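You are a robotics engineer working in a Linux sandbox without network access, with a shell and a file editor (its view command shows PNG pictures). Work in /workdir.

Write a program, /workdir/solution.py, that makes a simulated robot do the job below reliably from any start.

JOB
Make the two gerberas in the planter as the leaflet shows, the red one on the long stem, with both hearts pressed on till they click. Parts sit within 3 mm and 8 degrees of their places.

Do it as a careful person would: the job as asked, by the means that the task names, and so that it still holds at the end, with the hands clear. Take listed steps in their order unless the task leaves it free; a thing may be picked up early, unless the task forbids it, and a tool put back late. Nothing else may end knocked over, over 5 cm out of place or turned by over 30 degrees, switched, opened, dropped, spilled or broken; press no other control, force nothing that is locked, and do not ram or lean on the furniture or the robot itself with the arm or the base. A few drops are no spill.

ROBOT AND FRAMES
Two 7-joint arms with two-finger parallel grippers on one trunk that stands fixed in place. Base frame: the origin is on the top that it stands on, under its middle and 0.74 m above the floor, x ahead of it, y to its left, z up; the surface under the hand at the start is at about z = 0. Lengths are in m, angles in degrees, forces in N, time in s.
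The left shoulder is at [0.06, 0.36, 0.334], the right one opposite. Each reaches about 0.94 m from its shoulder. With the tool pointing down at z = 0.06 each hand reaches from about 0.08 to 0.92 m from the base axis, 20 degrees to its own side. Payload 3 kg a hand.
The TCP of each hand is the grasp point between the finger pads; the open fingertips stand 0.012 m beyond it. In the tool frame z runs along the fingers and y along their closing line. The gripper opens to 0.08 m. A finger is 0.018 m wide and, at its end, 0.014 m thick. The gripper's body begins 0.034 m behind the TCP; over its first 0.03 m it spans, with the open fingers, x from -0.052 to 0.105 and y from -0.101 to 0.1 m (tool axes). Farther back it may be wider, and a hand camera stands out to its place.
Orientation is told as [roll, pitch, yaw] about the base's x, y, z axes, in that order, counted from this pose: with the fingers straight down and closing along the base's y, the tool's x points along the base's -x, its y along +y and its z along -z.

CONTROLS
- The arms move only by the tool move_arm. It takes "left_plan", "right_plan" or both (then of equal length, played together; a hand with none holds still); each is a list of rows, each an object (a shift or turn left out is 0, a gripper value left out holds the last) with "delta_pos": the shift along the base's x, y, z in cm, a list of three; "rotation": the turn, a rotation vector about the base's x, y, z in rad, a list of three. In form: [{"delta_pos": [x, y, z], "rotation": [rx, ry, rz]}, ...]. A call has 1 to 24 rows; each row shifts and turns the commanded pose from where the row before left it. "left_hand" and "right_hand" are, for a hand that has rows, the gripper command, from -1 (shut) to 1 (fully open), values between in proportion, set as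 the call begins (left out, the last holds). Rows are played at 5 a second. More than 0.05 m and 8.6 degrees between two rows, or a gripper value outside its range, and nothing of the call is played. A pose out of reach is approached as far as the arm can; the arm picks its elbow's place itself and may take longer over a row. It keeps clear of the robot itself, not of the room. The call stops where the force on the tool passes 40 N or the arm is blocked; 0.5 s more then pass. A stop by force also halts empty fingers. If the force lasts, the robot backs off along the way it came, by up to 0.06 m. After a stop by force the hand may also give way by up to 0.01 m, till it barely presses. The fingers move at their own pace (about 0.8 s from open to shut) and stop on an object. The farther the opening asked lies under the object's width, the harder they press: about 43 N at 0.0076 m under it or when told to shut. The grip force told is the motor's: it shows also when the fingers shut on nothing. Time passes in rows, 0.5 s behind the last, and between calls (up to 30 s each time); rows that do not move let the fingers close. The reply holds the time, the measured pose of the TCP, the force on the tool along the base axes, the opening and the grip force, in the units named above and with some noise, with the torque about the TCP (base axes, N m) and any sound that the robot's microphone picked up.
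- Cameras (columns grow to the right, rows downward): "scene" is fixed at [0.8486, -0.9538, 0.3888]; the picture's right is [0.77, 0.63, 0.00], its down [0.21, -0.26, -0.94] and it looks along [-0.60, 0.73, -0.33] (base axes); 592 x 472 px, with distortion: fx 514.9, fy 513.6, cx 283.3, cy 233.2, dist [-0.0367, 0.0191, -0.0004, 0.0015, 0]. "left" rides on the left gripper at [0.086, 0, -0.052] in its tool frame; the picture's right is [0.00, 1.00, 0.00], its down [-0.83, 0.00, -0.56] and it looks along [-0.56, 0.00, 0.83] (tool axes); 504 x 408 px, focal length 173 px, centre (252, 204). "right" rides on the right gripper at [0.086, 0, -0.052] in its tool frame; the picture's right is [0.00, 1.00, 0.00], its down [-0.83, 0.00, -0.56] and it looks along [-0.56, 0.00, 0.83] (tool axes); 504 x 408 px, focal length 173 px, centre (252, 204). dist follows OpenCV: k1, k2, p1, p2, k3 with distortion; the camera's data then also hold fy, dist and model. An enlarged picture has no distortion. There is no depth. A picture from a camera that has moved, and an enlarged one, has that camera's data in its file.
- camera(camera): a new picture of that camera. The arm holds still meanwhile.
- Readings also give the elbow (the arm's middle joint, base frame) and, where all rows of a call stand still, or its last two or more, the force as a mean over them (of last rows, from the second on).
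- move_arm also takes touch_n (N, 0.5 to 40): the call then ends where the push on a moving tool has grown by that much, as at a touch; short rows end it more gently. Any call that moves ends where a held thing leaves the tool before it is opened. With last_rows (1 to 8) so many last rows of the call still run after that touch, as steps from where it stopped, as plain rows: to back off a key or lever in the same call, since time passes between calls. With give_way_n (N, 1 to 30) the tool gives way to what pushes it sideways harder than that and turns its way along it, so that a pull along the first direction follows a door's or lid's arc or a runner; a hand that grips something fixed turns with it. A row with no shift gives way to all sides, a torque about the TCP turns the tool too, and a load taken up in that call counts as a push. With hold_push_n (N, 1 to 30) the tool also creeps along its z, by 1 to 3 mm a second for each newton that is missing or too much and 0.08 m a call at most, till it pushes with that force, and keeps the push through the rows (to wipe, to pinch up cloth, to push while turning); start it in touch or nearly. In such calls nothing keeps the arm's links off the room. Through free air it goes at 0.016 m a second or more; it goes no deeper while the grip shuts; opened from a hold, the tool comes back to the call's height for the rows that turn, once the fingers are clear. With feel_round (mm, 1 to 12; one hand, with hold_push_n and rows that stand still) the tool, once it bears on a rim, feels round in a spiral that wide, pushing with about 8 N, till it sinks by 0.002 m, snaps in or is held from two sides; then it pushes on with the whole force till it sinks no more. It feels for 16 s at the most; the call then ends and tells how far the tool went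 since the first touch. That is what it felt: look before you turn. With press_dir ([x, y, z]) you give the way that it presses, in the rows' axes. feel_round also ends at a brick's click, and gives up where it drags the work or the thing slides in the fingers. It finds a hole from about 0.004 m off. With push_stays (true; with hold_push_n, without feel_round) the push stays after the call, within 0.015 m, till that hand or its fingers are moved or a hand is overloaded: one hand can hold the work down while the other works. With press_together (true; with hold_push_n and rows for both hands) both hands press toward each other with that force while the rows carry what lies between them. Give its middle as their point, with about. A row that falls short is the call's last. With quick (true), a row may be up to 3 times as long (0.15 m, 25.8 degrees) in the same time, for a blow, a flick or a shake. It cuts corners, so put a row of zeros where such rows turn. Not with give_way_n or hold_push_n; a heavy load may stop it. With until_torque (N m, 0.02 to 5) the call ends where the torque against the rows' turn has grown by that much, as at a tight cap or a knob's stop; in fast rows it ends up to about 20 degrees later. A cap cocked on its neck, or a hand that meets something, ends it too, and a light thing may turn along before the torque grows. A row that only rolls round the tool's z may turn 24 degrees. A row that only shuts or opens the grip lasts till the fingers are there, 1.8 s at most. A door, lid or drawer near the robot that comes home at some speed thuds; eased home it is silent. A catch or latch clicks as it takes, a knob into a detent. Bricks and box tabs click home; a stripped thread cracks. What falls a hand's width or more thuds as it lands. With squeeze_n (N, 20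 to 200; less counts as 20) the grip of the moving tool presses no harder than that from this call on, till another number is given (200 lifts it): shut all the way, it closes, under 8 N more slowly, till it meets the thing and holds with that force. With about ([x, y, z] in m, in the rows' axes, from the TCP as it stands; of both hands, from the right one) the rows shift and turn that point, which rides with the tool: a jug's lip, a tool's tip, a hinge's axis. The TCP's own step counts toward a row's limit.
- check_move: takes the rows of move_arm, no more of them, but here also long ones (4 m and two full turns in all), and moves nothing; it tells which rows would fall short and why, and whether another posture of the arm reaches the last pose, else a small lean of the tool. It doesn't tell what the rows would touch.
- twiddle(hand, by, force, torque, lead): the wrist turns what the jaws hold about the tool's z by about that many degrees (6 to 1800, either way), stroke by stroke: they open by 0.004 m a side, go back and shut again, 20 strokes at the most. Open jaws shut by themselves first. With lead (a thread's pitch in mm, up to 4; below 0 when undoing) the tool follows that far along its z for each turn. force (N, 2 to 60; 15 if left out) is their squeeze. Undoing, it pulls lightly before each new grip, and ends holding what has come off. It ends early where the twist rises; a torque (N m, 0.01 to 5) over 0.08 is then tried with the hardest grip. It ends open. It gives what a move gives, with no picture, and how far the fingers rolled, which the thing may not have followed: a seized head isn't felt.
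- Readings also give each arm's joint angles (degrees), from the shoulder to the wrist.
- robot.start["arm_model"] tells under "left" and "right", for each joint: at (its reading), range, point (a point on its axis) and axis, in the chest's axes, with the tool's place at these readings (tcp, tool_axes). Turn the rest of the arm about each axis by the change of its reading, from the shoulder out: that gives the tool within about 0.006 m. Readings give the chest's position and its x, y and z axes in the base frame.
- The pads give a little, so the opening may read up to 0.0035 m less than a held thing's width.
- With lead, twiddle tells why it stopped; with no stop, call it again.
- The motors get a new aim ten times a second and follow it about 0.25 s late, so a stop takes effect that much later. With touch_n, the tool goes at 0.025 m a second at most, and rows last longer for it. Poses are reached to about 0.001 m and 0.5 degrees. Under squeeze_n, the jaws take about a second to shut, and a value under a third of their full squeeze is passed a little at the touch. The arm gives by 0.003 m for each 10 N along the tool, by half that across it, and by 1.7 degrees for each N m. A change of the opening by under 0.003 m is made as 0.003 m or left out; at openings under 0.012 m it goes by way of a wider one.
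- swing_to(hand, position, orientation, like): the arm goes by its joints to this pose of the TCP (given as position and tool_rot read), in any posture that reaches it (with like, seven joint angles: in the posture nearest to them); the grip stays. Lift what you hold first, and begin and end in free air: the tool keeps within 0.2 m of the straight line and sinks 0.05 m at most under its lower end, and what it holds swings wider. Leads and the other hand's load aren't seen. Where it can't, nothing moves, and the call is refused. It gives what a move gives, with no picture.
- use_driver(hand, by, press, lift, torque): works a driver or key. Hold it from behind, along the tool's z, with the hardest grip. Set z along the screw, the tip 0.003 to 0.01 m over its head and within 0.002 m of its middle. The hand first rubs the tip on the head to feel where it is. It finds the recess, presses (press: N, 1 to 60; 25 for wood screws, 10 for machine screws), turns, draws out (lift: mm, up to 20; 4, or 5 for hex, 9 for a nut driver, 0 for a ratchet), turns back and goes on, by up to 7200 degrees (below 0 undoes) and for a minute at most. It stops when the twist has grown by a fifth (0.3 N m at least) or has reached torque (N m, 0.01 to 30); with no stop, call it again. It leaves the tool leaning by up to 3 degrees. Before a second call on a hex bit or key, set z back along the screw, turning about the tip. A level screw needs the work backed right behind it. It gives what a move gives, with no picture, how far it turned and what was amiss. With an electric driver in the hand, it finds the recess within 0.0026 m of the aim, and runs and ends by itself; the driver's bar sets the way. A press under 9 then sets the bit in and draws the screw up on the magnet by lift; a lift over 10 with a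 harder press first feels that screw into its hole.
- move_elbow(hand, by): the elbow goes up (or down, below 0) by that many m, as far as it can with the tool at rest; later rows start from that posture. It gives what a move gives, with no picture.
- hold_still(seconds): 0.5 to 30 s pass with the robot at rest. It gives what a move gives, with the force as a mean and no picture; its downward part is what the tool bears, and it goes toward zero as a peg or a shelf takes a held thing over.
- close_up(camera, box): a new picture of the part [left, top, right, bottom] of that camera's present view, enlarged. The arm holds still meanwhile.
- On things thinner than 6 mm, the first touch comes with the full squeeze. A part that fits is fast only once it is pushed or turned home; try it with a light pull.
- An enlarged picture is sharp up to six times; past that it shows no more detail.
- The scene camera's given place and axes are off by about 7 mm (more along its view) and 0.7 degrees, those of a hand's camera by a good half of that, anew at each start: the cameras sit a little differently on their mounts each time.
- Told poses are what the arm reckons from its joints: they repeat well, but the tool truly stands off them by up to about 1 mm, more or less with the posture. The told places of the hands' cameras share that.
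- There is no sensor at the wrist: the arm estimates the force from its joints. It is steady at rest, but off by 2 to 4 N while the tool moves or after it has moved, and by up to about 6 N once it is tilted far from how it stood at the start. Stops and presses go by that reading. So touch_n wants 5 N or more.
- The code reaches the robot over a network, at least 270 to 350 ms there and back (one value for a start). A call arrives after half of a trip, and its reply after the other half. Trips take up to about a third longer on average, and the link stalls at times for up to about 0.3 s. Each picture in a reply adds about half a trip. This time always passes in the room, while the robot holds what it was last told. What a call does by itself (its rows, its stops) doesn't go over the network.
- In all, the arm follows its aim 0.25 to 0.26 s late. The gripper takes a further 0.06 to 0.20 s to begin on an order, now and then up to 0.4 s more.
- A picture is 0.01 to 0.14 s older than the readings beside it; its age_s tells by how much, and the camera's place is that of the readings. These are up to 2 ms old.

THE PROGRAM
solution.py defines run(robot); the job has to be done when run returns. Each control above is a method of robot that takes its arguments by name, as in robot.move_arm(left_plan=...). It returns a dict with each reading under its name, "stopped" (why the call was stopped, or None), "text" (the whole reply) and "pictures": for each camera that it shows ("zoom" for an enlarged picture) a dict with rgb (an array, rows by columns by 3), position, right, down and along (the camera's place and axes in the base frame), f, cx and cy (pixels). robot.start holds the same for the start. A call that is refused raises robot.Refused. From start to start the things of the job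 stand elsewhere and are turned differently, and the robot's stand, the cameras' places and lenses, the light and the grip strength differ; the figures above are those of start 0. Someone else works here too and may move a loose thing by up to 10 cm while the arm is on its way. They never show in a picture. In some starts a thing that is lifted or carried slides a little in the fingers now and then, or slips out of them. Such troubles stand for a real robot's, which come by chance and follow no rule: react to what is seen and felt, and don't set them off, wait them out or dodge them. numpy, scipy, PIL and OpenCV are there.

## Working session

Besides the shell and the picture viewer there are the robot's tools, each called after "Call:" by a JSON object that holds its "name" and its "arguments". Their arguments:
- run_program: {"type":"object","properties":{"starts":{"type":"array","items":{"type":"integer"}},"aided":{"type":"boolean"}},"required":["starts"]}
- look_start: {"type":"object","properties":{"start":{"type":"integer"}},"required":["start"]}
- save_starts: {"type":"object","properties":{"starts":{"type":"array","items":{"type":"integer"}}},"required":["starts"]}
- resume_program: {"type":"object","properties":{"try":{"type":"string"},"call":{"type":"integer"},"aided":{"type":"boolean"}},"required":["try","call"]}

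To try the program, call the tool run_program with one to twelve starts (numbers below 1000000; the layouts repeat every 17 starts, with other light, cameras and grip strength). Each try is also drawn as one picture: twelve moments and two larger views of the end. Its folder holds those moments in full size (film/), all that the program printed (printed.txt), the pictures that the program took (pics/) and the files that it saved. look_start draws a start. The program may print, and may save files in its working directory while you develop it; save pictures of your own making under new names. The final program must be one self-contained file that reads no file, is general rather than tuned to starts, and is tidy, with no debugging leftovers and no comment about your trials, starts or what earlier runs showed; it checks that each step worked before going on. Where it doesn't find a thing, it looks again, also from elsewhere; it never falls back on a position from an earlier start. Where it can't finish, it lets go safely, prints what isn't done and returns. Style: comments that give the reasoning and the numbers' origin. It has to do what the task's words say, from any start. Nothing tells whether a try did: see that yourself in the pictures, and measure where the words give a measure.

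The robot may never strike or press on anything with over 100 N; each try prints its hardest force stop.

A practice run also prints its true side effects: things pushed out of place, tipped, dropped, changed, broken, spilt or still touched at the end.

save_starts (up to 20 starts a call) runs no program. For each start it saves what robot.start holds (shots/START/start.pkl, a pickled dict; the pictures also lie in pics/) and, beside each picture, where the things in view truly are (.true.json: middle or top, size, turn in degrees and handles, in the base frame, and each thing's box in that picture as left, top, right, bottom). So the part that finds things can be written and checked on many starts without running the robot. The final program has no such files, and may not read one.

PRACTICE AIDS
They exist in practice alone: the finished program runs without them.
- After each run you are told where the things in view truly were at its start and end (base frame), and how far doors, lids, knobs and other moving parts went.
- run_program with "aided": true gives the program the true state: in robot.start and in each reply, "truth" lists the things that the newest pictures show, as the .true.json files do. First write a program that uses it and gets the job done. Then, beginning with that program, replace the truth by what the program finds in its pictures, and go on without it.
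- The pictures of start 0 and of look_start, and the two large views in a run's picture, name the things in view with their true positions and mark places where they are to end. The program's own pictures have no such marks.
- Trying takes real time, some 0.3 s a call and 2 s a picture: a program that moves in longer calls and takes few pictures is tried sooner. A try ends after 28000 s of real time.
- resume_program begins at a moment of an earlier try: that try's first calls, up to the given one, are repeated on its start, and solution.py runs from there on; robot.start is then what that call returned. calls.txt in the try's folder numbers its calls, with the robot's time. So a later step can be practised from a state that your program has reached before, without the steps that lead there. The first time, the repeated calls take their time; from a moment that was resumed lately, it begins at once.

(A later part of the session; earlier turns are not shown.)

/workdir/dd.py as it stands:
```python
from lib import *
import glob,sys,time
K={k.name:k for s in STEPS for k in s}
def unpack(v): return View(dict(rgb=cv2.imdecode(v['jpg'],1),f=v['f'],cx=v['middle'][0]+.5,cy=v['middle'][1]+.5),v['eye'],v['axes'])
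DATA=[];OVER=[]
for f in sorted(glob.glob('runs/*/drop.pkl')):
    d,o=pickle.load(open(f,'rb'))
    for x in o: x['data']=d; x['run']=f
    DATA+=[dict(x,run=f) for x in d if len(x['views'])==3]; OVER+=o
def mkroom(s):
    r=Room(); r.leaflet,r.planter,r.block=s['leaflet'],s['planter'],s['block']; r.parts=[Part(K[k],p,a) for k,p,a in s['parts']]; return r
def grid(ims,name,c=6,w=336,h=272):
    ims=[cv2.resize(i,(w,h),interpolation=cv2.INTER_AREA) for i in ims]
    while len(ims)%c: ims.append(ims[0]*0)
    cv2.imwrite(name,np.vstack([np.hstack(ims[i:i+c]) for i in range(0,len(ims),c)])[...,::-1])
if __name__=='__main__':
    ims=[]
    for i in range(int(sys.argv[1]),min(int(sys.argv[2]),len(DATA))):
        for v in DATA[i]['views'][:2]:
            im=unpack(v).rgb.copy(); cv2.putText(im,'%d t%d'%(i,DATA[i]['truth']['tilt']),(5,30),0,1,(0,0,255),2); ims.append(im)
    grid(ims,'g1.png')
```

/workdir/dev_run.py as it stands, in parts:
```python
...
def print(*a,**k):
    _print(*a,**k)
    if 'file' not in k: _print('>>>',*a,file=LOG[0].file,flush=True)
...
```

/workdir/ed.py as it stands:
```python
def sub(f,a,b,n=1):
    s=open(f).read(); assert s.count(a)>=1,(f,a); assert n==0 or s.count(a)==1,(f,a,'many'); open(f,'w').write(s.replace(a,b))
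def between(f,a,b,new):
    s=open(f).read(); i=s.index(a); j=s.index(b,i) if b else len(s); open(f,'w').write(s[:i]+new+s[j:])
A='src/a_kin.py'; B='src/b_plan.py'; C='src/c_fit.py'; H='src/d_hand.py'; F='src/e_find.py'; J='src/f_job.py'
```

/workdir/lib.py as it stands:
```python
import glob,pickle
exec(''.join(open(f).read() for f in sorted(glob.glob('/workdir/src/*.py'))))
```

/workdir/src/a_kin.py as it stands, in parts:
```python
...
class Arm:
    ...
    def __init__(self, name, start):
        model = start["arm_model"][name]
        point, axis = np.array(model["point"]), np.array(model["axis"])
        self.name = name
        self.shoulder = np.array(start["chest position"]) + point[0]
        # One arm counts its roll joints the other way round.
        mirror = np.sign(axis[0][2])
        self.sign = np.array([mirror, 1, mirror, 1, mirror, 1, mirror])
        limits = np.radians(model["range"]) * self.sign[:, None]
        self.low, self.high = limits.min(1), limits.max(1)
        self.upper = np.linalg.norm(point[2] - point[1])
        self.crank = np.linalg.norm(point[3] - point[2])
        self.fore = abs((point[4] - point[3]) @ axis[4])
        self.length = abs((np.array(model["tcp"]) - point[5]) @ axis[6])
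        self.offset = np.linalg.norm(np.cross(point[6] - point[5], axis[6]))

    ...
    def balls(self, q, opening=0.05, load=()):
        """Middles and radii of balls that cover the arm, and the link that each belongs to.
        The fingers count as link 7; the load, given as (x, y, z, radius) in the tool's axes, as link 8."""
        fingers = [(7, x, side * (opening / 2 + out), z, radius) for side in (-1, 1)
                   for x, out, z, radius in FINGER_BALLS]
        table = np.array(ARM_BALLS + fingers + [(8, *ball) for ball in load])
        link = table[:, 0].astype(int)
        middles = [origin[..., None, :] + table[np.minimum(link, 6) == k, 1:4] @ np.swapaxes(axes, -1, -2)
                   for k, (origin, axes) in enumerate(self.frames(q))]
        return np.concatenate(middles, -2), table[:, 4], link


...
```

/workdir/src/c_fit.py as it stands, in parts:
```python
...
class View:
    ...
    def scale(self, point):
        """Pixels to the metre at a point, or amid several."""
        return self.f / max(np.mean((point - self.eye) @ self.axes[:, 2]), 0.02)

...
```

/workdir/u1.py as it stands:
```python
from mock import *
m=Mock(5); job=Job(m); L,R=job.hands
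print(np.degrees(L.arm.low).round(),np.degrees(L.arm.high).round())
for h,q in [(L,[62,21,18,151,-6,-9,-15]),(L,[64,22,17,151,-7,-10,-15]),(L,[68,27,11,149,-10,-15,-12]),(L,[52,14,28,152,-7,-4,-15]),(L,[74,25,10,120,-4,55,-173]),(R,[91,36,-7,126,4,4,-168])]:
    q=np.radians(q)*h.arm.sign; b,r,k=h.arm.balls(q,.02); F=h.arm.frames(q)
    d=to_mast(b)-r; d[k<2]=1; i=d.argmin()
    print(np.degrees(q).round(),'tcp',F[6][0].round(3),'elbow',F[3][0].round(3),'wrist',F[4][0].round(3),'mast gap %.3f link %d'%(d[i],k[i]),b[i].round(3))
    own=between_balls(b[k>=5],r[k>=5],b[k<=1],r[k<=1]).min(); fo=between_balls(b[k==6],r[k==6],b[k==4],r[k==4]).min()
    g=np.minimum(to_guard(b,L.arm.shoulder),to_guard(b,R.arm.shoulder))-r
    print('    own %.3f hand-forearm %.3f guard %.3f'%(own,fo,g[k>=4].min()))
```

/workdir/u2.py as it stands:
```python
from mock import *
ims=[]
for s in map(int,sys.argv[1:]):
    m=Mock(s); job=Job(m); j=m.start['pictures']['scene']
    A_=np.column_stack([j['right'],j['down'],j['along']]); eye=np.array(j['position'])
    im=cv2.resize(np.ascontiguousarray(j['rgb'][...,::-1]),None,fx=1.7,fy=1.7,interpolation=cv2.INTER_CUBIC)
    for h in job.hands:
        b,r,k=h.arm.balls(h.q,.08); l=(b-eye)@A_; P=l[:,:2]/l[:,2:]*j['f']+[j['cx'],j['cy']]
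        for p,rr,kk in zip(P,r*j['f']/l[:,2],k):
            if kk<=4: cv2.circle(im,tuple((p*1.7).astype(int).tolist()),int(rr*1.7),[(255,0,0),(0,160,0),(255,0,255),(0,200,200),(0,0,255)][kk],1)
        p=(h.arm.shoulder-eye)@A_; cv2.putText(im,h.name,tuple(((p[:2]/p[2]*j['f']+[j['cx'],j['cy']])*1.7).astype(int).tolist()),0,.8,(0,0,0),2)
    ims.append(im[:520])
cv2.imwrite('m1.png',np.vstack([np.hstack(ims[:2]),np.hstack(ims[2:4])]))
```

View /workdir/m1.png

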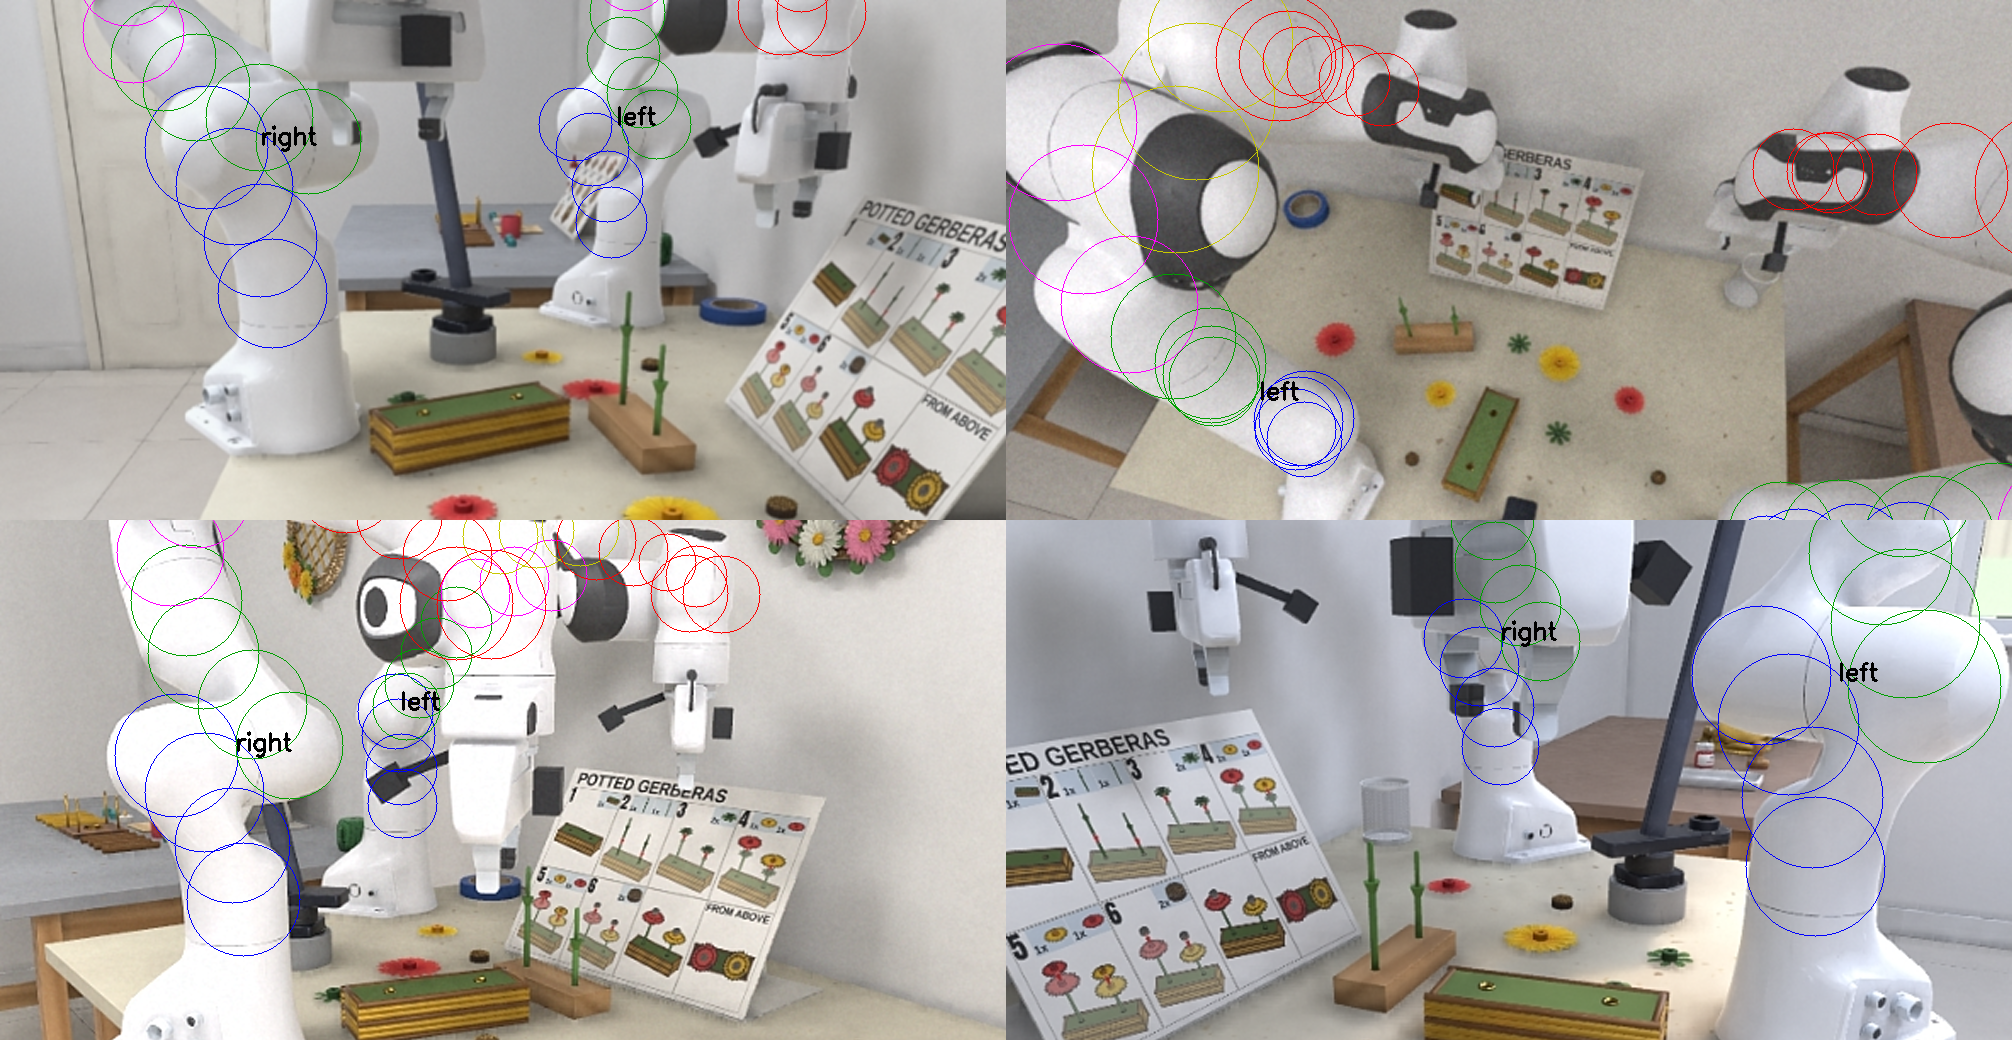

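```bash
cd /workdir; cat > e3.py <<'EOF'
from ed import *
sub(A,'''        # One arm counts its roll joints the other way round.
''','''        # One arm is the other's mirror image, and counts its roll joints the other way round.
''')
sub(A,'''        link = table[:, 0].astype(int)
''','''        link = table[:, 0].astype(int)
        table[link < 6, 2] *= self.sign[0]
''')
EOF
python3 e3.py; python3 u2.py 0 6 9 16; python3 u1.py
```

```text
[-164.  -99. -164.    6. -164.  -33. -119.] [164.  99. 164. 174. 164. 179. 209.]
[-62.  21. -18. 151.   6.  -9.  15.] tcp [ 0.11  -0.113  0.069] elbow [0.125 0.183 0.601] wrist [0.112 0.037 0.237] mast gap -0.002 link 4 [0.033 0.03  0.244]
    own 0.212 hand-forearm 0.033 guard 0.119
[-64.  22. -17. 151.   7. -10.  15.] tcp [ 0.099 -0.112  0.063] elbow [0.122 0.177 0.597] wrist [0.106 0.038 0.231] mast gap -0.007 link 4 [0.027 0.033 0.238]
    own 0.212 hand-forearm 0.033 guard 0.118
[-68.  27. -11. 149.  10. -15.  12.] tcp [ 0.112 -0.117  0.04 ] elbow [0.126 0.154 0.579] wrist [0.118 0.038 0.204] mast gap -0.002 link 4 [0.038 0.035 0.209]
    own 0.212 hand-forearm 0.033 guard 0.117
[-52.  14. -28. 152.   7.  -4.  15.] tcp [ 0.113 -0.121  0.114] elbow [0.12  0.22  0.623] wrist [0.115 0.033 0.278] mast gap 0.007 link 4 [0.036 0.028 0.284]
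    own 0.194 hand-forearm 0.033 guard 0.115
[-74.  25. -10. 120.   4.  55. 173.] tcp [ 0.112 -0.147  0.097] elbow [0.103 0.157 0.586] wrist [ 0.119 -0.133  0.321] mast gap 0.074 link 4 [ 0.038 -0.097  0.381]
    own 0.342 hand-forearm 0.033 guard 0.008
[  91.   36.   -7.  126.    4.    4. -168.] tcp [0.135 0.222 0.025] elbow [ 0.066 -0.108  0.541] wrist [0.106 0.088 0.203] mast gap 0.032 link 4 [0.02  0.078 0.266]
    own 0.327 hand-forearm 0.033 guard 0.001
```

View /workdir/m1.png

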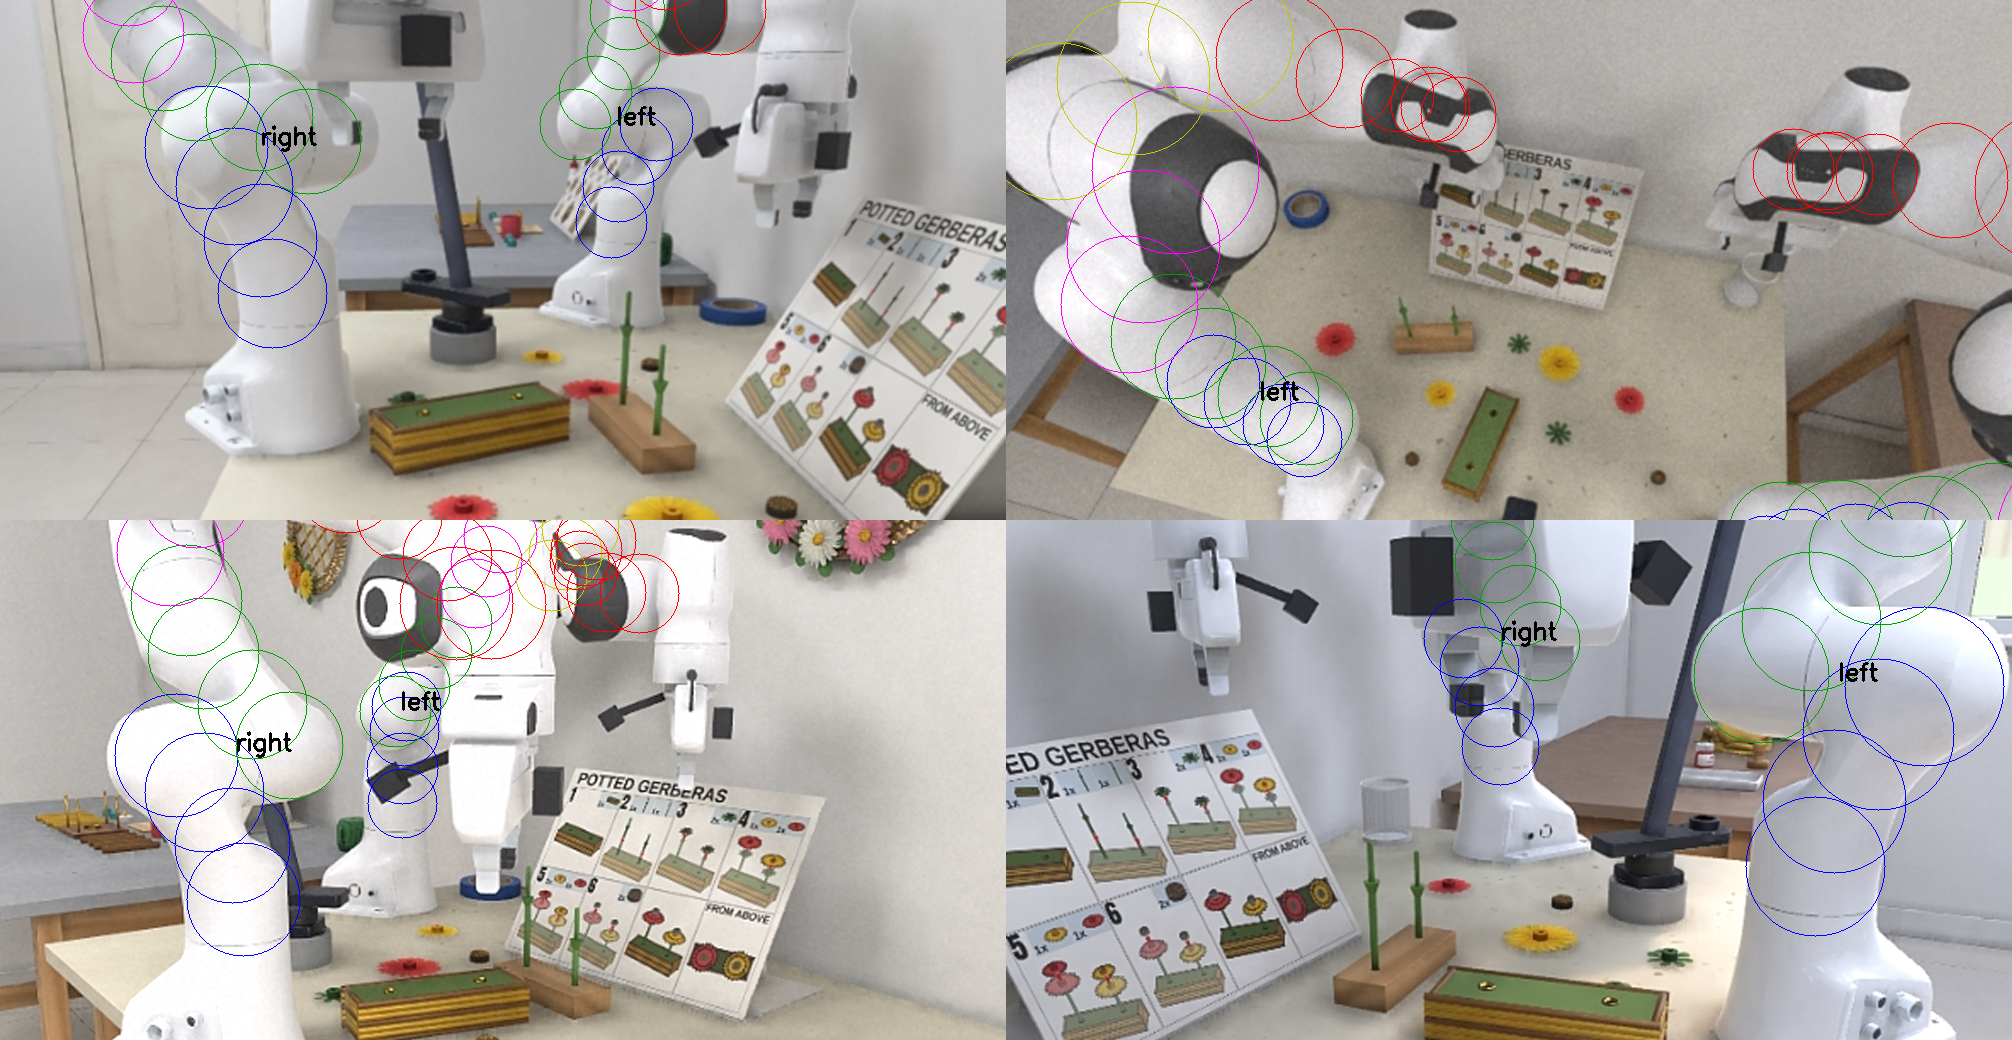

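```bash
cd /workdir; python3 dd.py 0 15; python3 -c "
from dd import *
for i,d in enumerate(DATA): t=d['truth']; print(i,d['kind'],t['centre'],t['tilt'],t['foot_top_z'],'eye z',[round(v['eye'][2],2) for v in d['views']],'px/mm %.1f'%(unpack(d['views'][0]).scale(np.array(t['centre']))/1000))
print(DATA[0]['truth'])"
```

```text
0 small yellow ring [0.332, -0.224, 0.006] 180 [0.0, 0.011] eye z [np.float64(0.19), np.float64(0.18), np.float64(0.18)] px/mm 2.7
1 heart [0.31, -0.097, 0.007] 0 [0.0, 0.015] eye z [np.float64(0.19), np.float64(0.18), np.float64(0.18)] px/mm 2.8
2 small red ring [0.211, -0.161, 0.056] 2 [0.049, 0.063] eye z [np.float64(0.19), np.float64(0.18), np.float64(0.18)] px/mm 3.8
3 sepal ring [0.446, 0.027, 0.009] 155 [-0.011, 0.029] eye z [np.float64(0.27), np.float64(0.26), np.float64(0.26)] px/mm 2.7
4 large red ring [0.335, -0.115, 0.013] 13 [-0.002, 0.028] eye z [np.float64(0.19), np.float64(0.18), np.float64(0.18)] px/mm 2.7
5 short stem [0.209, -0.117, 0.057] 86 [0.042, 0.071] eye z [np.float64(0.19), np.float64(0.18), np.float64(0.18)] px/mm 2.3
6 heart [0.399, -0.322, 0.009] 8 [-0.001, 0.019] eye z [np.float64(0.2), np.float64(0.19), np.float64(0.19)] px/mm 2.8
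7 large red ring [0.365, -0.137, 0.04] 165 [0.019, 0.062] eye z [np.float64(0.19), np.float64(0.18), np.float64(0.18)] px/mm 3.3
8 small yellow ring [0.502, -0.336, 0.006] 3 [-0.002, 0.014] eye z [np.float64(0.28), np.float64(0.27), np.float64(0.27)] px/mm 2.8
9 heart [0.37, -0.232, 0.007] 0 [0.0, 0.015] eye z [np.float64(0.2), np.float64(0.19), np.float64(0.19)] px/mm 2.6
10 sepal ring [0.417, -0.056, 0.006] 180 [0.0, 0.011] eye z [np.float64(0.28), np.float64(0.27), np.float64(0.27)] px/mm 2.8
11 large yellow ring [0.49, -0.106, 0.009] 7 [-0.003, 0.022] eye z [np.float64(0.28), np.float64(0.27), np.float64(0.27)] px/mm 2.7
12 heart [0.361, -0.305, 0.007] 180 [0.0, 0.015] eye z [np.float64(0.19), np.float64(0.18), np.float64(0.18)] px/mm 2.7
13 short stem [0.446, -0.054, 0.007] 88 [-0.006, 0.021] eye z [np.float64(0.27), np.float64(0.26), np.float64(0.26)] px/mm 1.8
14 long stem [0.404, -0.188, 0.032] 69 [-0.006, 0.07] eye z [np.float64(0.19), np.float64(0.18), np.float64(0.18)] px/mm 2.0
{'name': 'small yellow petal ring', 'centre': [0.332, -0.224, 0.006], 'size': [0.065, 0.061, 0.011], 'yaw': 143.0, 'tilt': 180, 'foot_top_z': [0.0, 0.011]}
```

View /workdir/g1.png

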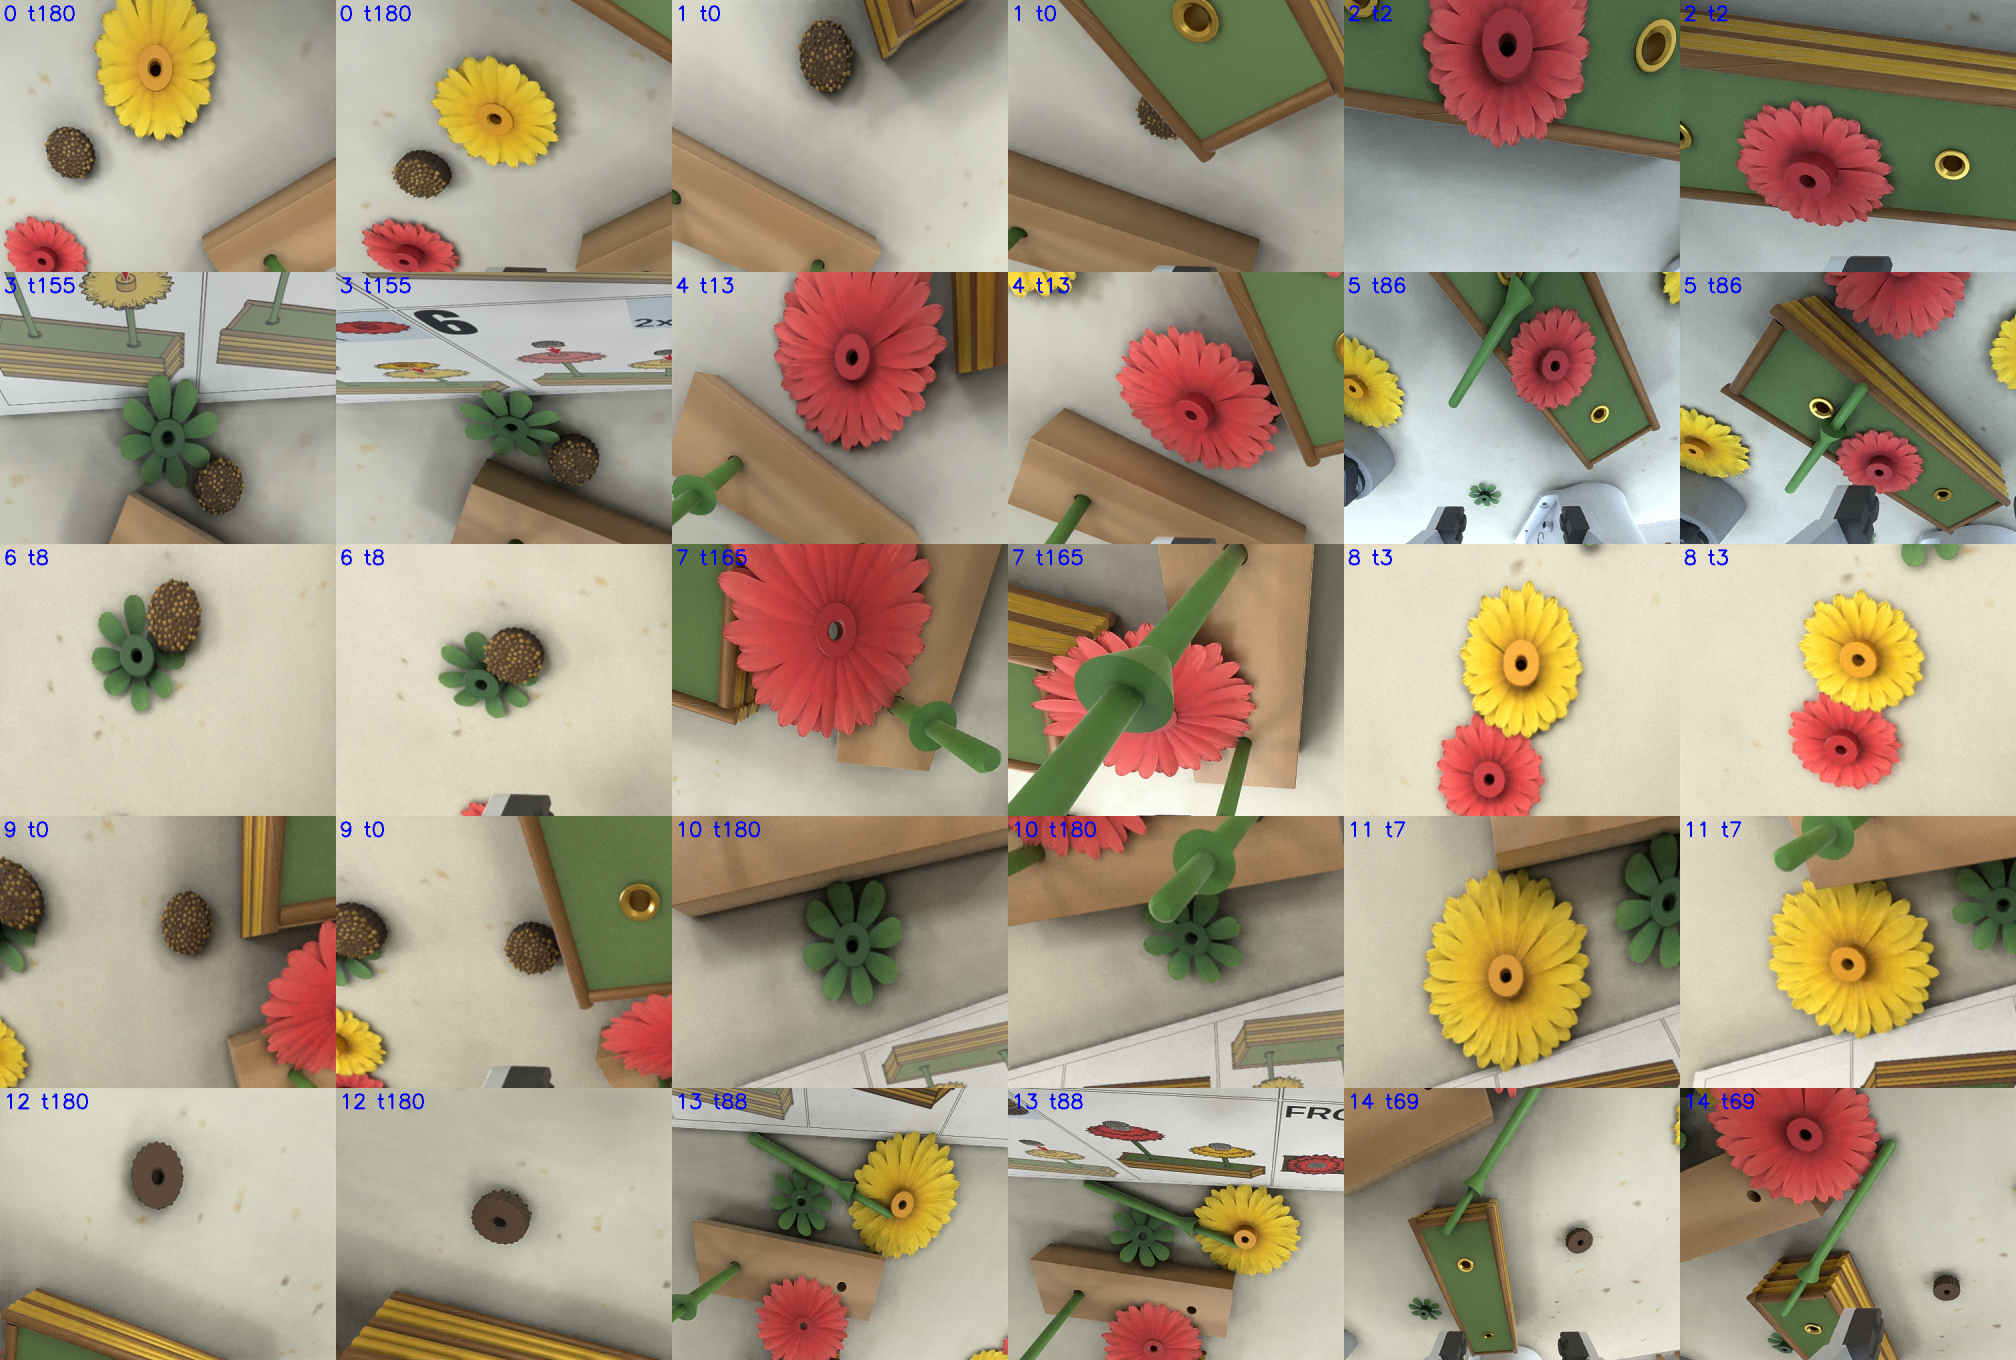

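```bash
cd /workdir; ls; wc -l src/*.py; cat src/a_kin.py
```

```text
build.py
data.py
dd.py
dev_aided.py
dev_drop.py
dev_guard.py
dev_head.py
dev_log.py
dev_probe.py
dev_run.py
dev_slide.py
dev_slip.py
dev_t5.py
dev_truth.py
dev_x.py
dump.py
e1.py
e2.py
e3.py
ed.py
f1.py
f2.py
f3.py
f4.py
g0.png
g1.png
g1.py
g2.png
g2.py
guardS.pkl
h1.py
lay.py
lg.py
lib.py
m1.png
m10.pkl
m2.png
mm.py
mock.py
mont.py
o1.txt
o2.txt
p1.py
p2.py
p3.py
p4.py
p5.py
p6.py
p7.py
pics
plot.py
pole.py
q1.py
q2.py
q3.py
q4.py
q5.py
q6.py
q7.py
q8.py
r1.py
r2.py
r3.py
rect.py
runs
s1.py
s2.py
s3.py
s4.py
shots
solution.py
src
src_bak1
start0
sv.py
t1.py
t2.py
t3.py
t4.py
t5.py
top.py
trk.py
truth.py
u1.py
u2.py
v1.py
  237 src/a_kin.py
  254 src/b_plan.py
  158 src/c_fit.py
  240 src/d_hand.py
  198 src/e_find.py
  631 src/f_job.py
 1718 total
from collections import namedtuple

import cv2
import numpy as np
from scipy.ndimage import map_coordinates
from scipy.optimize import least_squares, minimize
from scipy.sparse.csgraph import dijkstra
from scipy.spatial.transform import Rotation

UP = np.array([0.0, 0.0, 1.0])
CLOSING = np.array([0.0, 1.0, 0.0])         # the fingers' closing line, in the tool's axes
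TOOL_DOWN = np.diag([-1.0, 1.0, -1.0])      # the tool's axes at roll = pitch = yaw = 0


# ---------------------------------------------------------------- geometry

def unit(v):
    v = np.asarray(v, float)
    return v / np.maximum(np.linalg.norm(v, axis=-1, keepdims=True), 1e-12)


def dot(a, b):
    return np.sum(a * b, axis=-1)


def turn(axis, angle):
    """Rotation matrices about the coordinate axis 0, 1 or 2; the angle may be an array."""
    angle = np.asarray(angle, float)
    i, j = (axis + 1) % 3, (axis + 2) % 3
    m = np.zeros(angle.shape + (3, 3))
    m[..., axis, axis] = 1
    m[..., i, i] = m[..., j, j] = np.cos(angle)
    m[..., j, i] = np.sin(angle)
    m[..., i, j] = -np.sin(angle)
    return m


def tool_axes(yaw, pitch=0.0):
    """The tool turned by yaw and leaning about its closing line; a pitch above 0 lifts the camera."""
    return turn(2, yaw) @ turn(1, pitch) @ TOOL_DOWN


def heading(angle):
    return np.array([np.cos(angle), np.sin(angle), 0.0])


def level(v):
    return v * np.array([1.0, 1.0, 0.0])


def apart(a, b):
    """Distance along the table."""
    return np.linalg.norm(level(a - b), axis=-1)


def across(axis):
    """Two unit vectors square to an axis."""
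    first = unit(np.cross(axis, np.eye(3)[np.argmin(abs(axis))]))
    return np.array([first, np.cross(axis, first)])


# ---------------------------------------------------------------- the arms

class Arm:
    """Kinematics and outline of one arm. Joint angles are in radians and unmirrored."""

    def __init__(self, name, start):
        model = start["arm_model"][name]
        point, axis = np.array(model["point"]), np.array(model["axis"])
        self.name = name
        self.shoulder = np.array(start["chest position"]) + point[0]
        # One arm is the other's mirror image, and counts its roll joints the other way round.
        mirror = np.sign(axis[0][2])
        self.sign = np.array([mirror, 1, mirror, 1, mirror, 1, mirror])
        limits = np.radians(model["range"]) * self.sign[:, None]
        self.low, self.high = limits.min(1), limits.max(1)
        self.upper = np.linalg.norm(point[2] - point[1])
        self.crank = np.linalg.norm(point[3] - point[2])
        self.fore = abs((point[4] - point[3]) @ axis[4])
        self.length = abs((np.array(model["tcp"]) - point[5]) @ axis[6])
        self.offset = np.linalg.norm(np.cross(point[6] - point[5], axis[6]))

    def frames(self, q):
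        """Origin and axes of the seven links; the last is the tool's, with the TCP as origin."""
        q = np.asarray(q, float)
        steps = [(0, 0, 0), (0, 0, 0), (0, 0, self.upper), (self.crank, 0, 0),
                 (-self.crank, 0, self.fore), (0, 0, 0), (-self.offset, 0, self.length)]
        p, r, out = self.shoulder + np.zeros(q.shape[:-1] + (3,)), np.eye(3), []
        for k, step in enumerate(steps):
            p = p + r @ np.array(step, float)
            r = r @ turn(1 if k % 2 else 2, q[..., k])
            out.append((p, r))
        return out

    def facing(self, tcp, z):
        """The way square to the tool's z that, seen from above, leads to the shoulder."""
        back = level(self.shoulder - tcp)
        back = back - UP * (dot(back, z) / np.minimum(z[..., 2], -0.1))[..., None]
        return unit(back - z * dot(back, z)[..., None])

    def solve(self, tcp, axes, swivel):
        """Joints for tool poses (arrays broadcast), and their room to the nearest limit (below 0: none).

        The swivel turns the wrist about the tool's z, away from where it faces the shoulder;
        that fixes the arm's one spare freedom, and 0 is the elbow straight up."""
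        swivel = np.asarray(swivel, float)[..., None]
        x, z = axes[..., 0], axes[..., 2]
        back = self.facing(tcp, z)
        x6 = back * np.cos(swivel) + np.cross(z, back) * np.sin(swivel)
        y6 = np.cross(z, x6)
        z = z + 0 * x6
        reach = tcp - self.length * z + self.offset * x6 - self.shoulder
        d = np.linalg.norm(reach, axis=-1)
        a, b = np.hypot(self.upper, self.crank), np.hypot(self.fore, self.crank)
        bend_a, bend_b = np.arctan2(self.crank, self.upper), np.arctan2(self.crank, self.fore)
        cos_elbow = (d * d - a * a - b * b) / (2 * a * b)
        q4 = np.arccos(np.clip(cos_elbow, -1, 1)) + bend_a + bend_b
        # The forearm lies on a cone round the line from shoulder to wrist, square to the wrist's axis.
        cone = np.arccos(np.clip((d * d + b * b - a * a) / (2 * d * b), -1, 1)) + bend_b
        u = unit(reach)
        ux, uz = dot(u, x6), dot(u, z)
        cos_wrist = np.cos(cone) / np.hypot(ux, uz)
        q6 = np.arctan2(-ux, uz) - np.arccos(np.clip(cos_wrist, -1, 1))
        z5 = z * np.cos(q6)[..., None] - x6 * np.sin(q6)[..., None]
        y4 = unit(np.cross(u, z5))
        x4 = np.cross(y4, z5)
        q5 = np.arctan2(-dot(y6, x4), dot(y6, y4))
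        z3 = z5 * np.cos(q4)[..., None] - x4 * np.sin(q4)[..., None]
        q7 = np.arctan2(dot(x, y6), dot(x, x6))
        q7 = (q7 - self.low[6] + 0.2) % (2 * np.pi) + self.low[6] - 0.2
        # Of the two shoulder postures take the one that faces the wrist.
        side = np.where(dot(z3[..., :2], reach[..., :2]) < 0, -1.0, 1.0)
        q1 = np.arctan2(side * z3[..., 1], side * z3[..., 0])
        q2 = side * np.arccos(np.clip(z3[..., 2], -1, 1))
        y2 = np.stack([-np.sin(q1), np.cos(q1), 0 * q1], -1)
        q3 = np.arctan2(-dot(y4, np.cross(y2, z3)), dot(y4, y2))
        q = np.stack(np.broadcast_arrays(q1, q2, q3, q4, q5, q6, q7), -1)
        return q, np.where((abs(cos_elbow) < 1) & (abs(cos_wrist) < 1), self.play(q), -1.0)

    def play(self, q):
        return np.minimum(q - self.low, self.high - q).min(-1)

    def track(self, q, shift):
        """Joints after the tool has gone straight by a shift, as in rows, where the arm moves them as little as it can.

        Also their least room on the way; none near a dead point, where they have to rush and the arm
        would swing its elbow wide. Elsewhere a joint turns by under 5 degrees for a centimetre."""
        def step(q):
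            frames = self.frames(q)
            axis = np.stack([axes[..., 1 if k % 2 else 2] for k, (_, axes) in enumerate(frames)], -2)
            lever = frames[6][0][..., None, :] - np.stack([origin for origin, _ in frames], -2)
            rates = np.concatenate([np.cross(axis, lever), axis], -1)
            return (rates @ np.linalg.solve(np.swapaxes(rates, -1, -2) @ rates + 1e-8 * np.eye(6), twist))[..., 0]

        count = int(np.linalg.norm(shift, axis=-1).max() / 0.035) + 1
        twist, room = np.concatenate([shift, 0 * shift], -1)[..., None] / count, self.play(q)
        for _ in range(count):
            change = step(q + step(q) / 2)
            q = q + change
            calm = abs(change).max(-1) < 0.01 + 9 * np.linalg.norm(shift, axis=-1) / count
            room = np.where(calm, np.minimum(room, self.play(q)), -1.0)
        return q, room

    def balls(self, q, opening=0.05, load=()):
        """Middles and radii of balls that cover the arm, and the link that each belongs to.
        The fingers count as link 7; the load, given as (x, y, z, radius) in the tool's axes, as link 8."""
        fingers = [(7, x, side * (opening / 2 + out), z, radius) for side in (-1, 1)
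                   for x, out, z, radius in FINGER_BALLS]
        table = np.array(ARM_BALLS + fingers + [(8, *ball) for ball in load])
        link = table[:, 0].astype(int)
        table[link < 6, 2] *= self.sign[0]
        middles = [origin[..., None, :] + table[np.minimum(link, 6) == k, 1:4] @ np.swapaxes(axes, -1, -2)
                   for k, (origin, axes) in enumerate(self.frames(q))]
        return np.concatenate(middles, -2), table[:, 4], link


# (link, x, y, z, radius) in the links' axes, as the castings and the hand measure in the scene camera.
ARM_BALLS = (
    [(0, 0, y, z, 0.062) for y, z in ((0, -0.16), (-0.01, -0.1), (-0.04, -0.04), (-0.07, 0))]
    + [(1, 0, y, z, 0.06) for y, z in ((0.07, 0), (0.04, 0.05), (0, 0.11), (0, 0.17))]
    + [(2, x, y, z, 0.058) for x, y, z in ((0, 0, -0.09), (0.035, 0.03, -0.04), (0.082, 0.055, 0))]
    + [(3, x, y, z, 0.058) for x, y, z in ((0, -0.055, 0), (-0.04, -0.03, 0.04), (-0.082, 0, 0.09))]
    + [(4, 0, y, z, r) for y, z, r in ((0, -0.23, 0.058), (0.035, -0.18, 0.05), (0.065, -0.13, 0.04),
                                       (0.08, -0.07, 0.042), (0.08, 0, 0.05), (0.035, 0, 0.05))]
    + [(5, x, 0, z, r) for x, z, r in ((0, 0, 0.055), (-0.088, -0.03, 0.052), (-0.088, 0.02, 0.052),
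                                       (-0.088, 0.07, 0.048))]
    + [(6, 0, y, -0.054, 0.022) for y in (-0.079, -0.053, -0.026, 0, 0.026, 0.053, 0.079)]
    + [(6, 0, y, -0.08, 0.028) for y in (-0.073, -0.037, 0, 0.037, 0.073)]
    + [(6, x, y, -0.043, 0.01) for x in (-0.009, 0.009) for y in (-0.092, 0.092)]
    + [(6, -0.036, 0, -0.06, 0.021), (6, -0.036, 0, -0.076, 0.021), (6, 0.092, 0, -0.062, 0.023),
       (6, 0.065, 0, -0.095, 0.016), (6, 0, 0, -0.12, 0.046), (6, 0, -0.06, -0.122, 0.026),
       (6, 0, 0.06, -0.122, 0.026)])
# (x, distance outward from the pad, z, radius): a finger is 18 mm wide and thickens towards its root.
FINGER_BALLS = ((0, 0.007, 0.002, 0.01), (0, 0.009, -0.01, 0.012), (0, 0.014, -0.025, 0.015))


def to_box(points, middle, axes, half):
    """Distance from points to a box (below 0 inside)."""
    over = abs((points - middle) @ axes) - half
    return np.linalg.norm(np.maximum(over, 0), axis=-1) + np.minimum(over.max(-1), 0)


def to_rod(points, a, b, radius):
    """Distance from points to a rod with round ends."""
    a, b = np.asarray(a, float), np.asarray(b, float)
    t = np.clip((points - a) @ (b - a) / max((b - a) @ (b - a), 1e-12), 0, 1)
    return np.linalg.norm(points - a - t[..., None] * (b - a), axis=-1) - radius


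def to_drum(points, foot, radius, height, axis=UP):
    """Distance from points to a cylinder."""
    up = (points - foot) @ axis
    side = np.linalg.norm(points - foot - up[..., None] * axis, axis=-1) - radius
    end = abs(up - height / 2) - height / 2
    return np.hypot(np.maximum(side, 0), np.maximum(end, 0)) + np.minimum(np.maximum(side, end), 0)


def to_mast(points):
    """Distance to the robot's camera mast on the base axis: foot, plate and leaning pole (measured in pictures)."""
    return np.minimum.reduce([
        to_drum(points, np.zeros(3), 0.05, 0.065), to_drum(points, np.zeros(3), 0.034, 0.09),
        to_box(points, np.array([-0.018, 0, 0.101]), np.eye(3), np.array([0.096, 0.025, 0.012])),
        to_rod(points, (0, 0, 0.11), (-0.19, 0, 0.95), 0.021)])


def to_plinth(points, shoulder):
    """Distance to the fixed casting under a shoulder, which reaches 0.155 m back."""
    foot = level(shoulder)
    return np.minimum.reduce([
        to_drum(points, foot, 0.062, 0.15), to_drum(points, foot, 0.078, 0.06),
        to_box(points, foot + [-0.085, 0, 0.045], np.eye(3), np.array([0.07, 0.075, 0.045])),
        to_box(points, foot + [-0.085, 0, 0.008], np.eye(3), np.array([0.07, 0.097, 0.008]))])


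def to_guard(points, shoulder):
    """Distance to the drum round an arm's foot that the robot itself keeps the hands out of (as check_move tells)."""
    return to_drum(points, level(shoulder), 0.098, 0.16)
```

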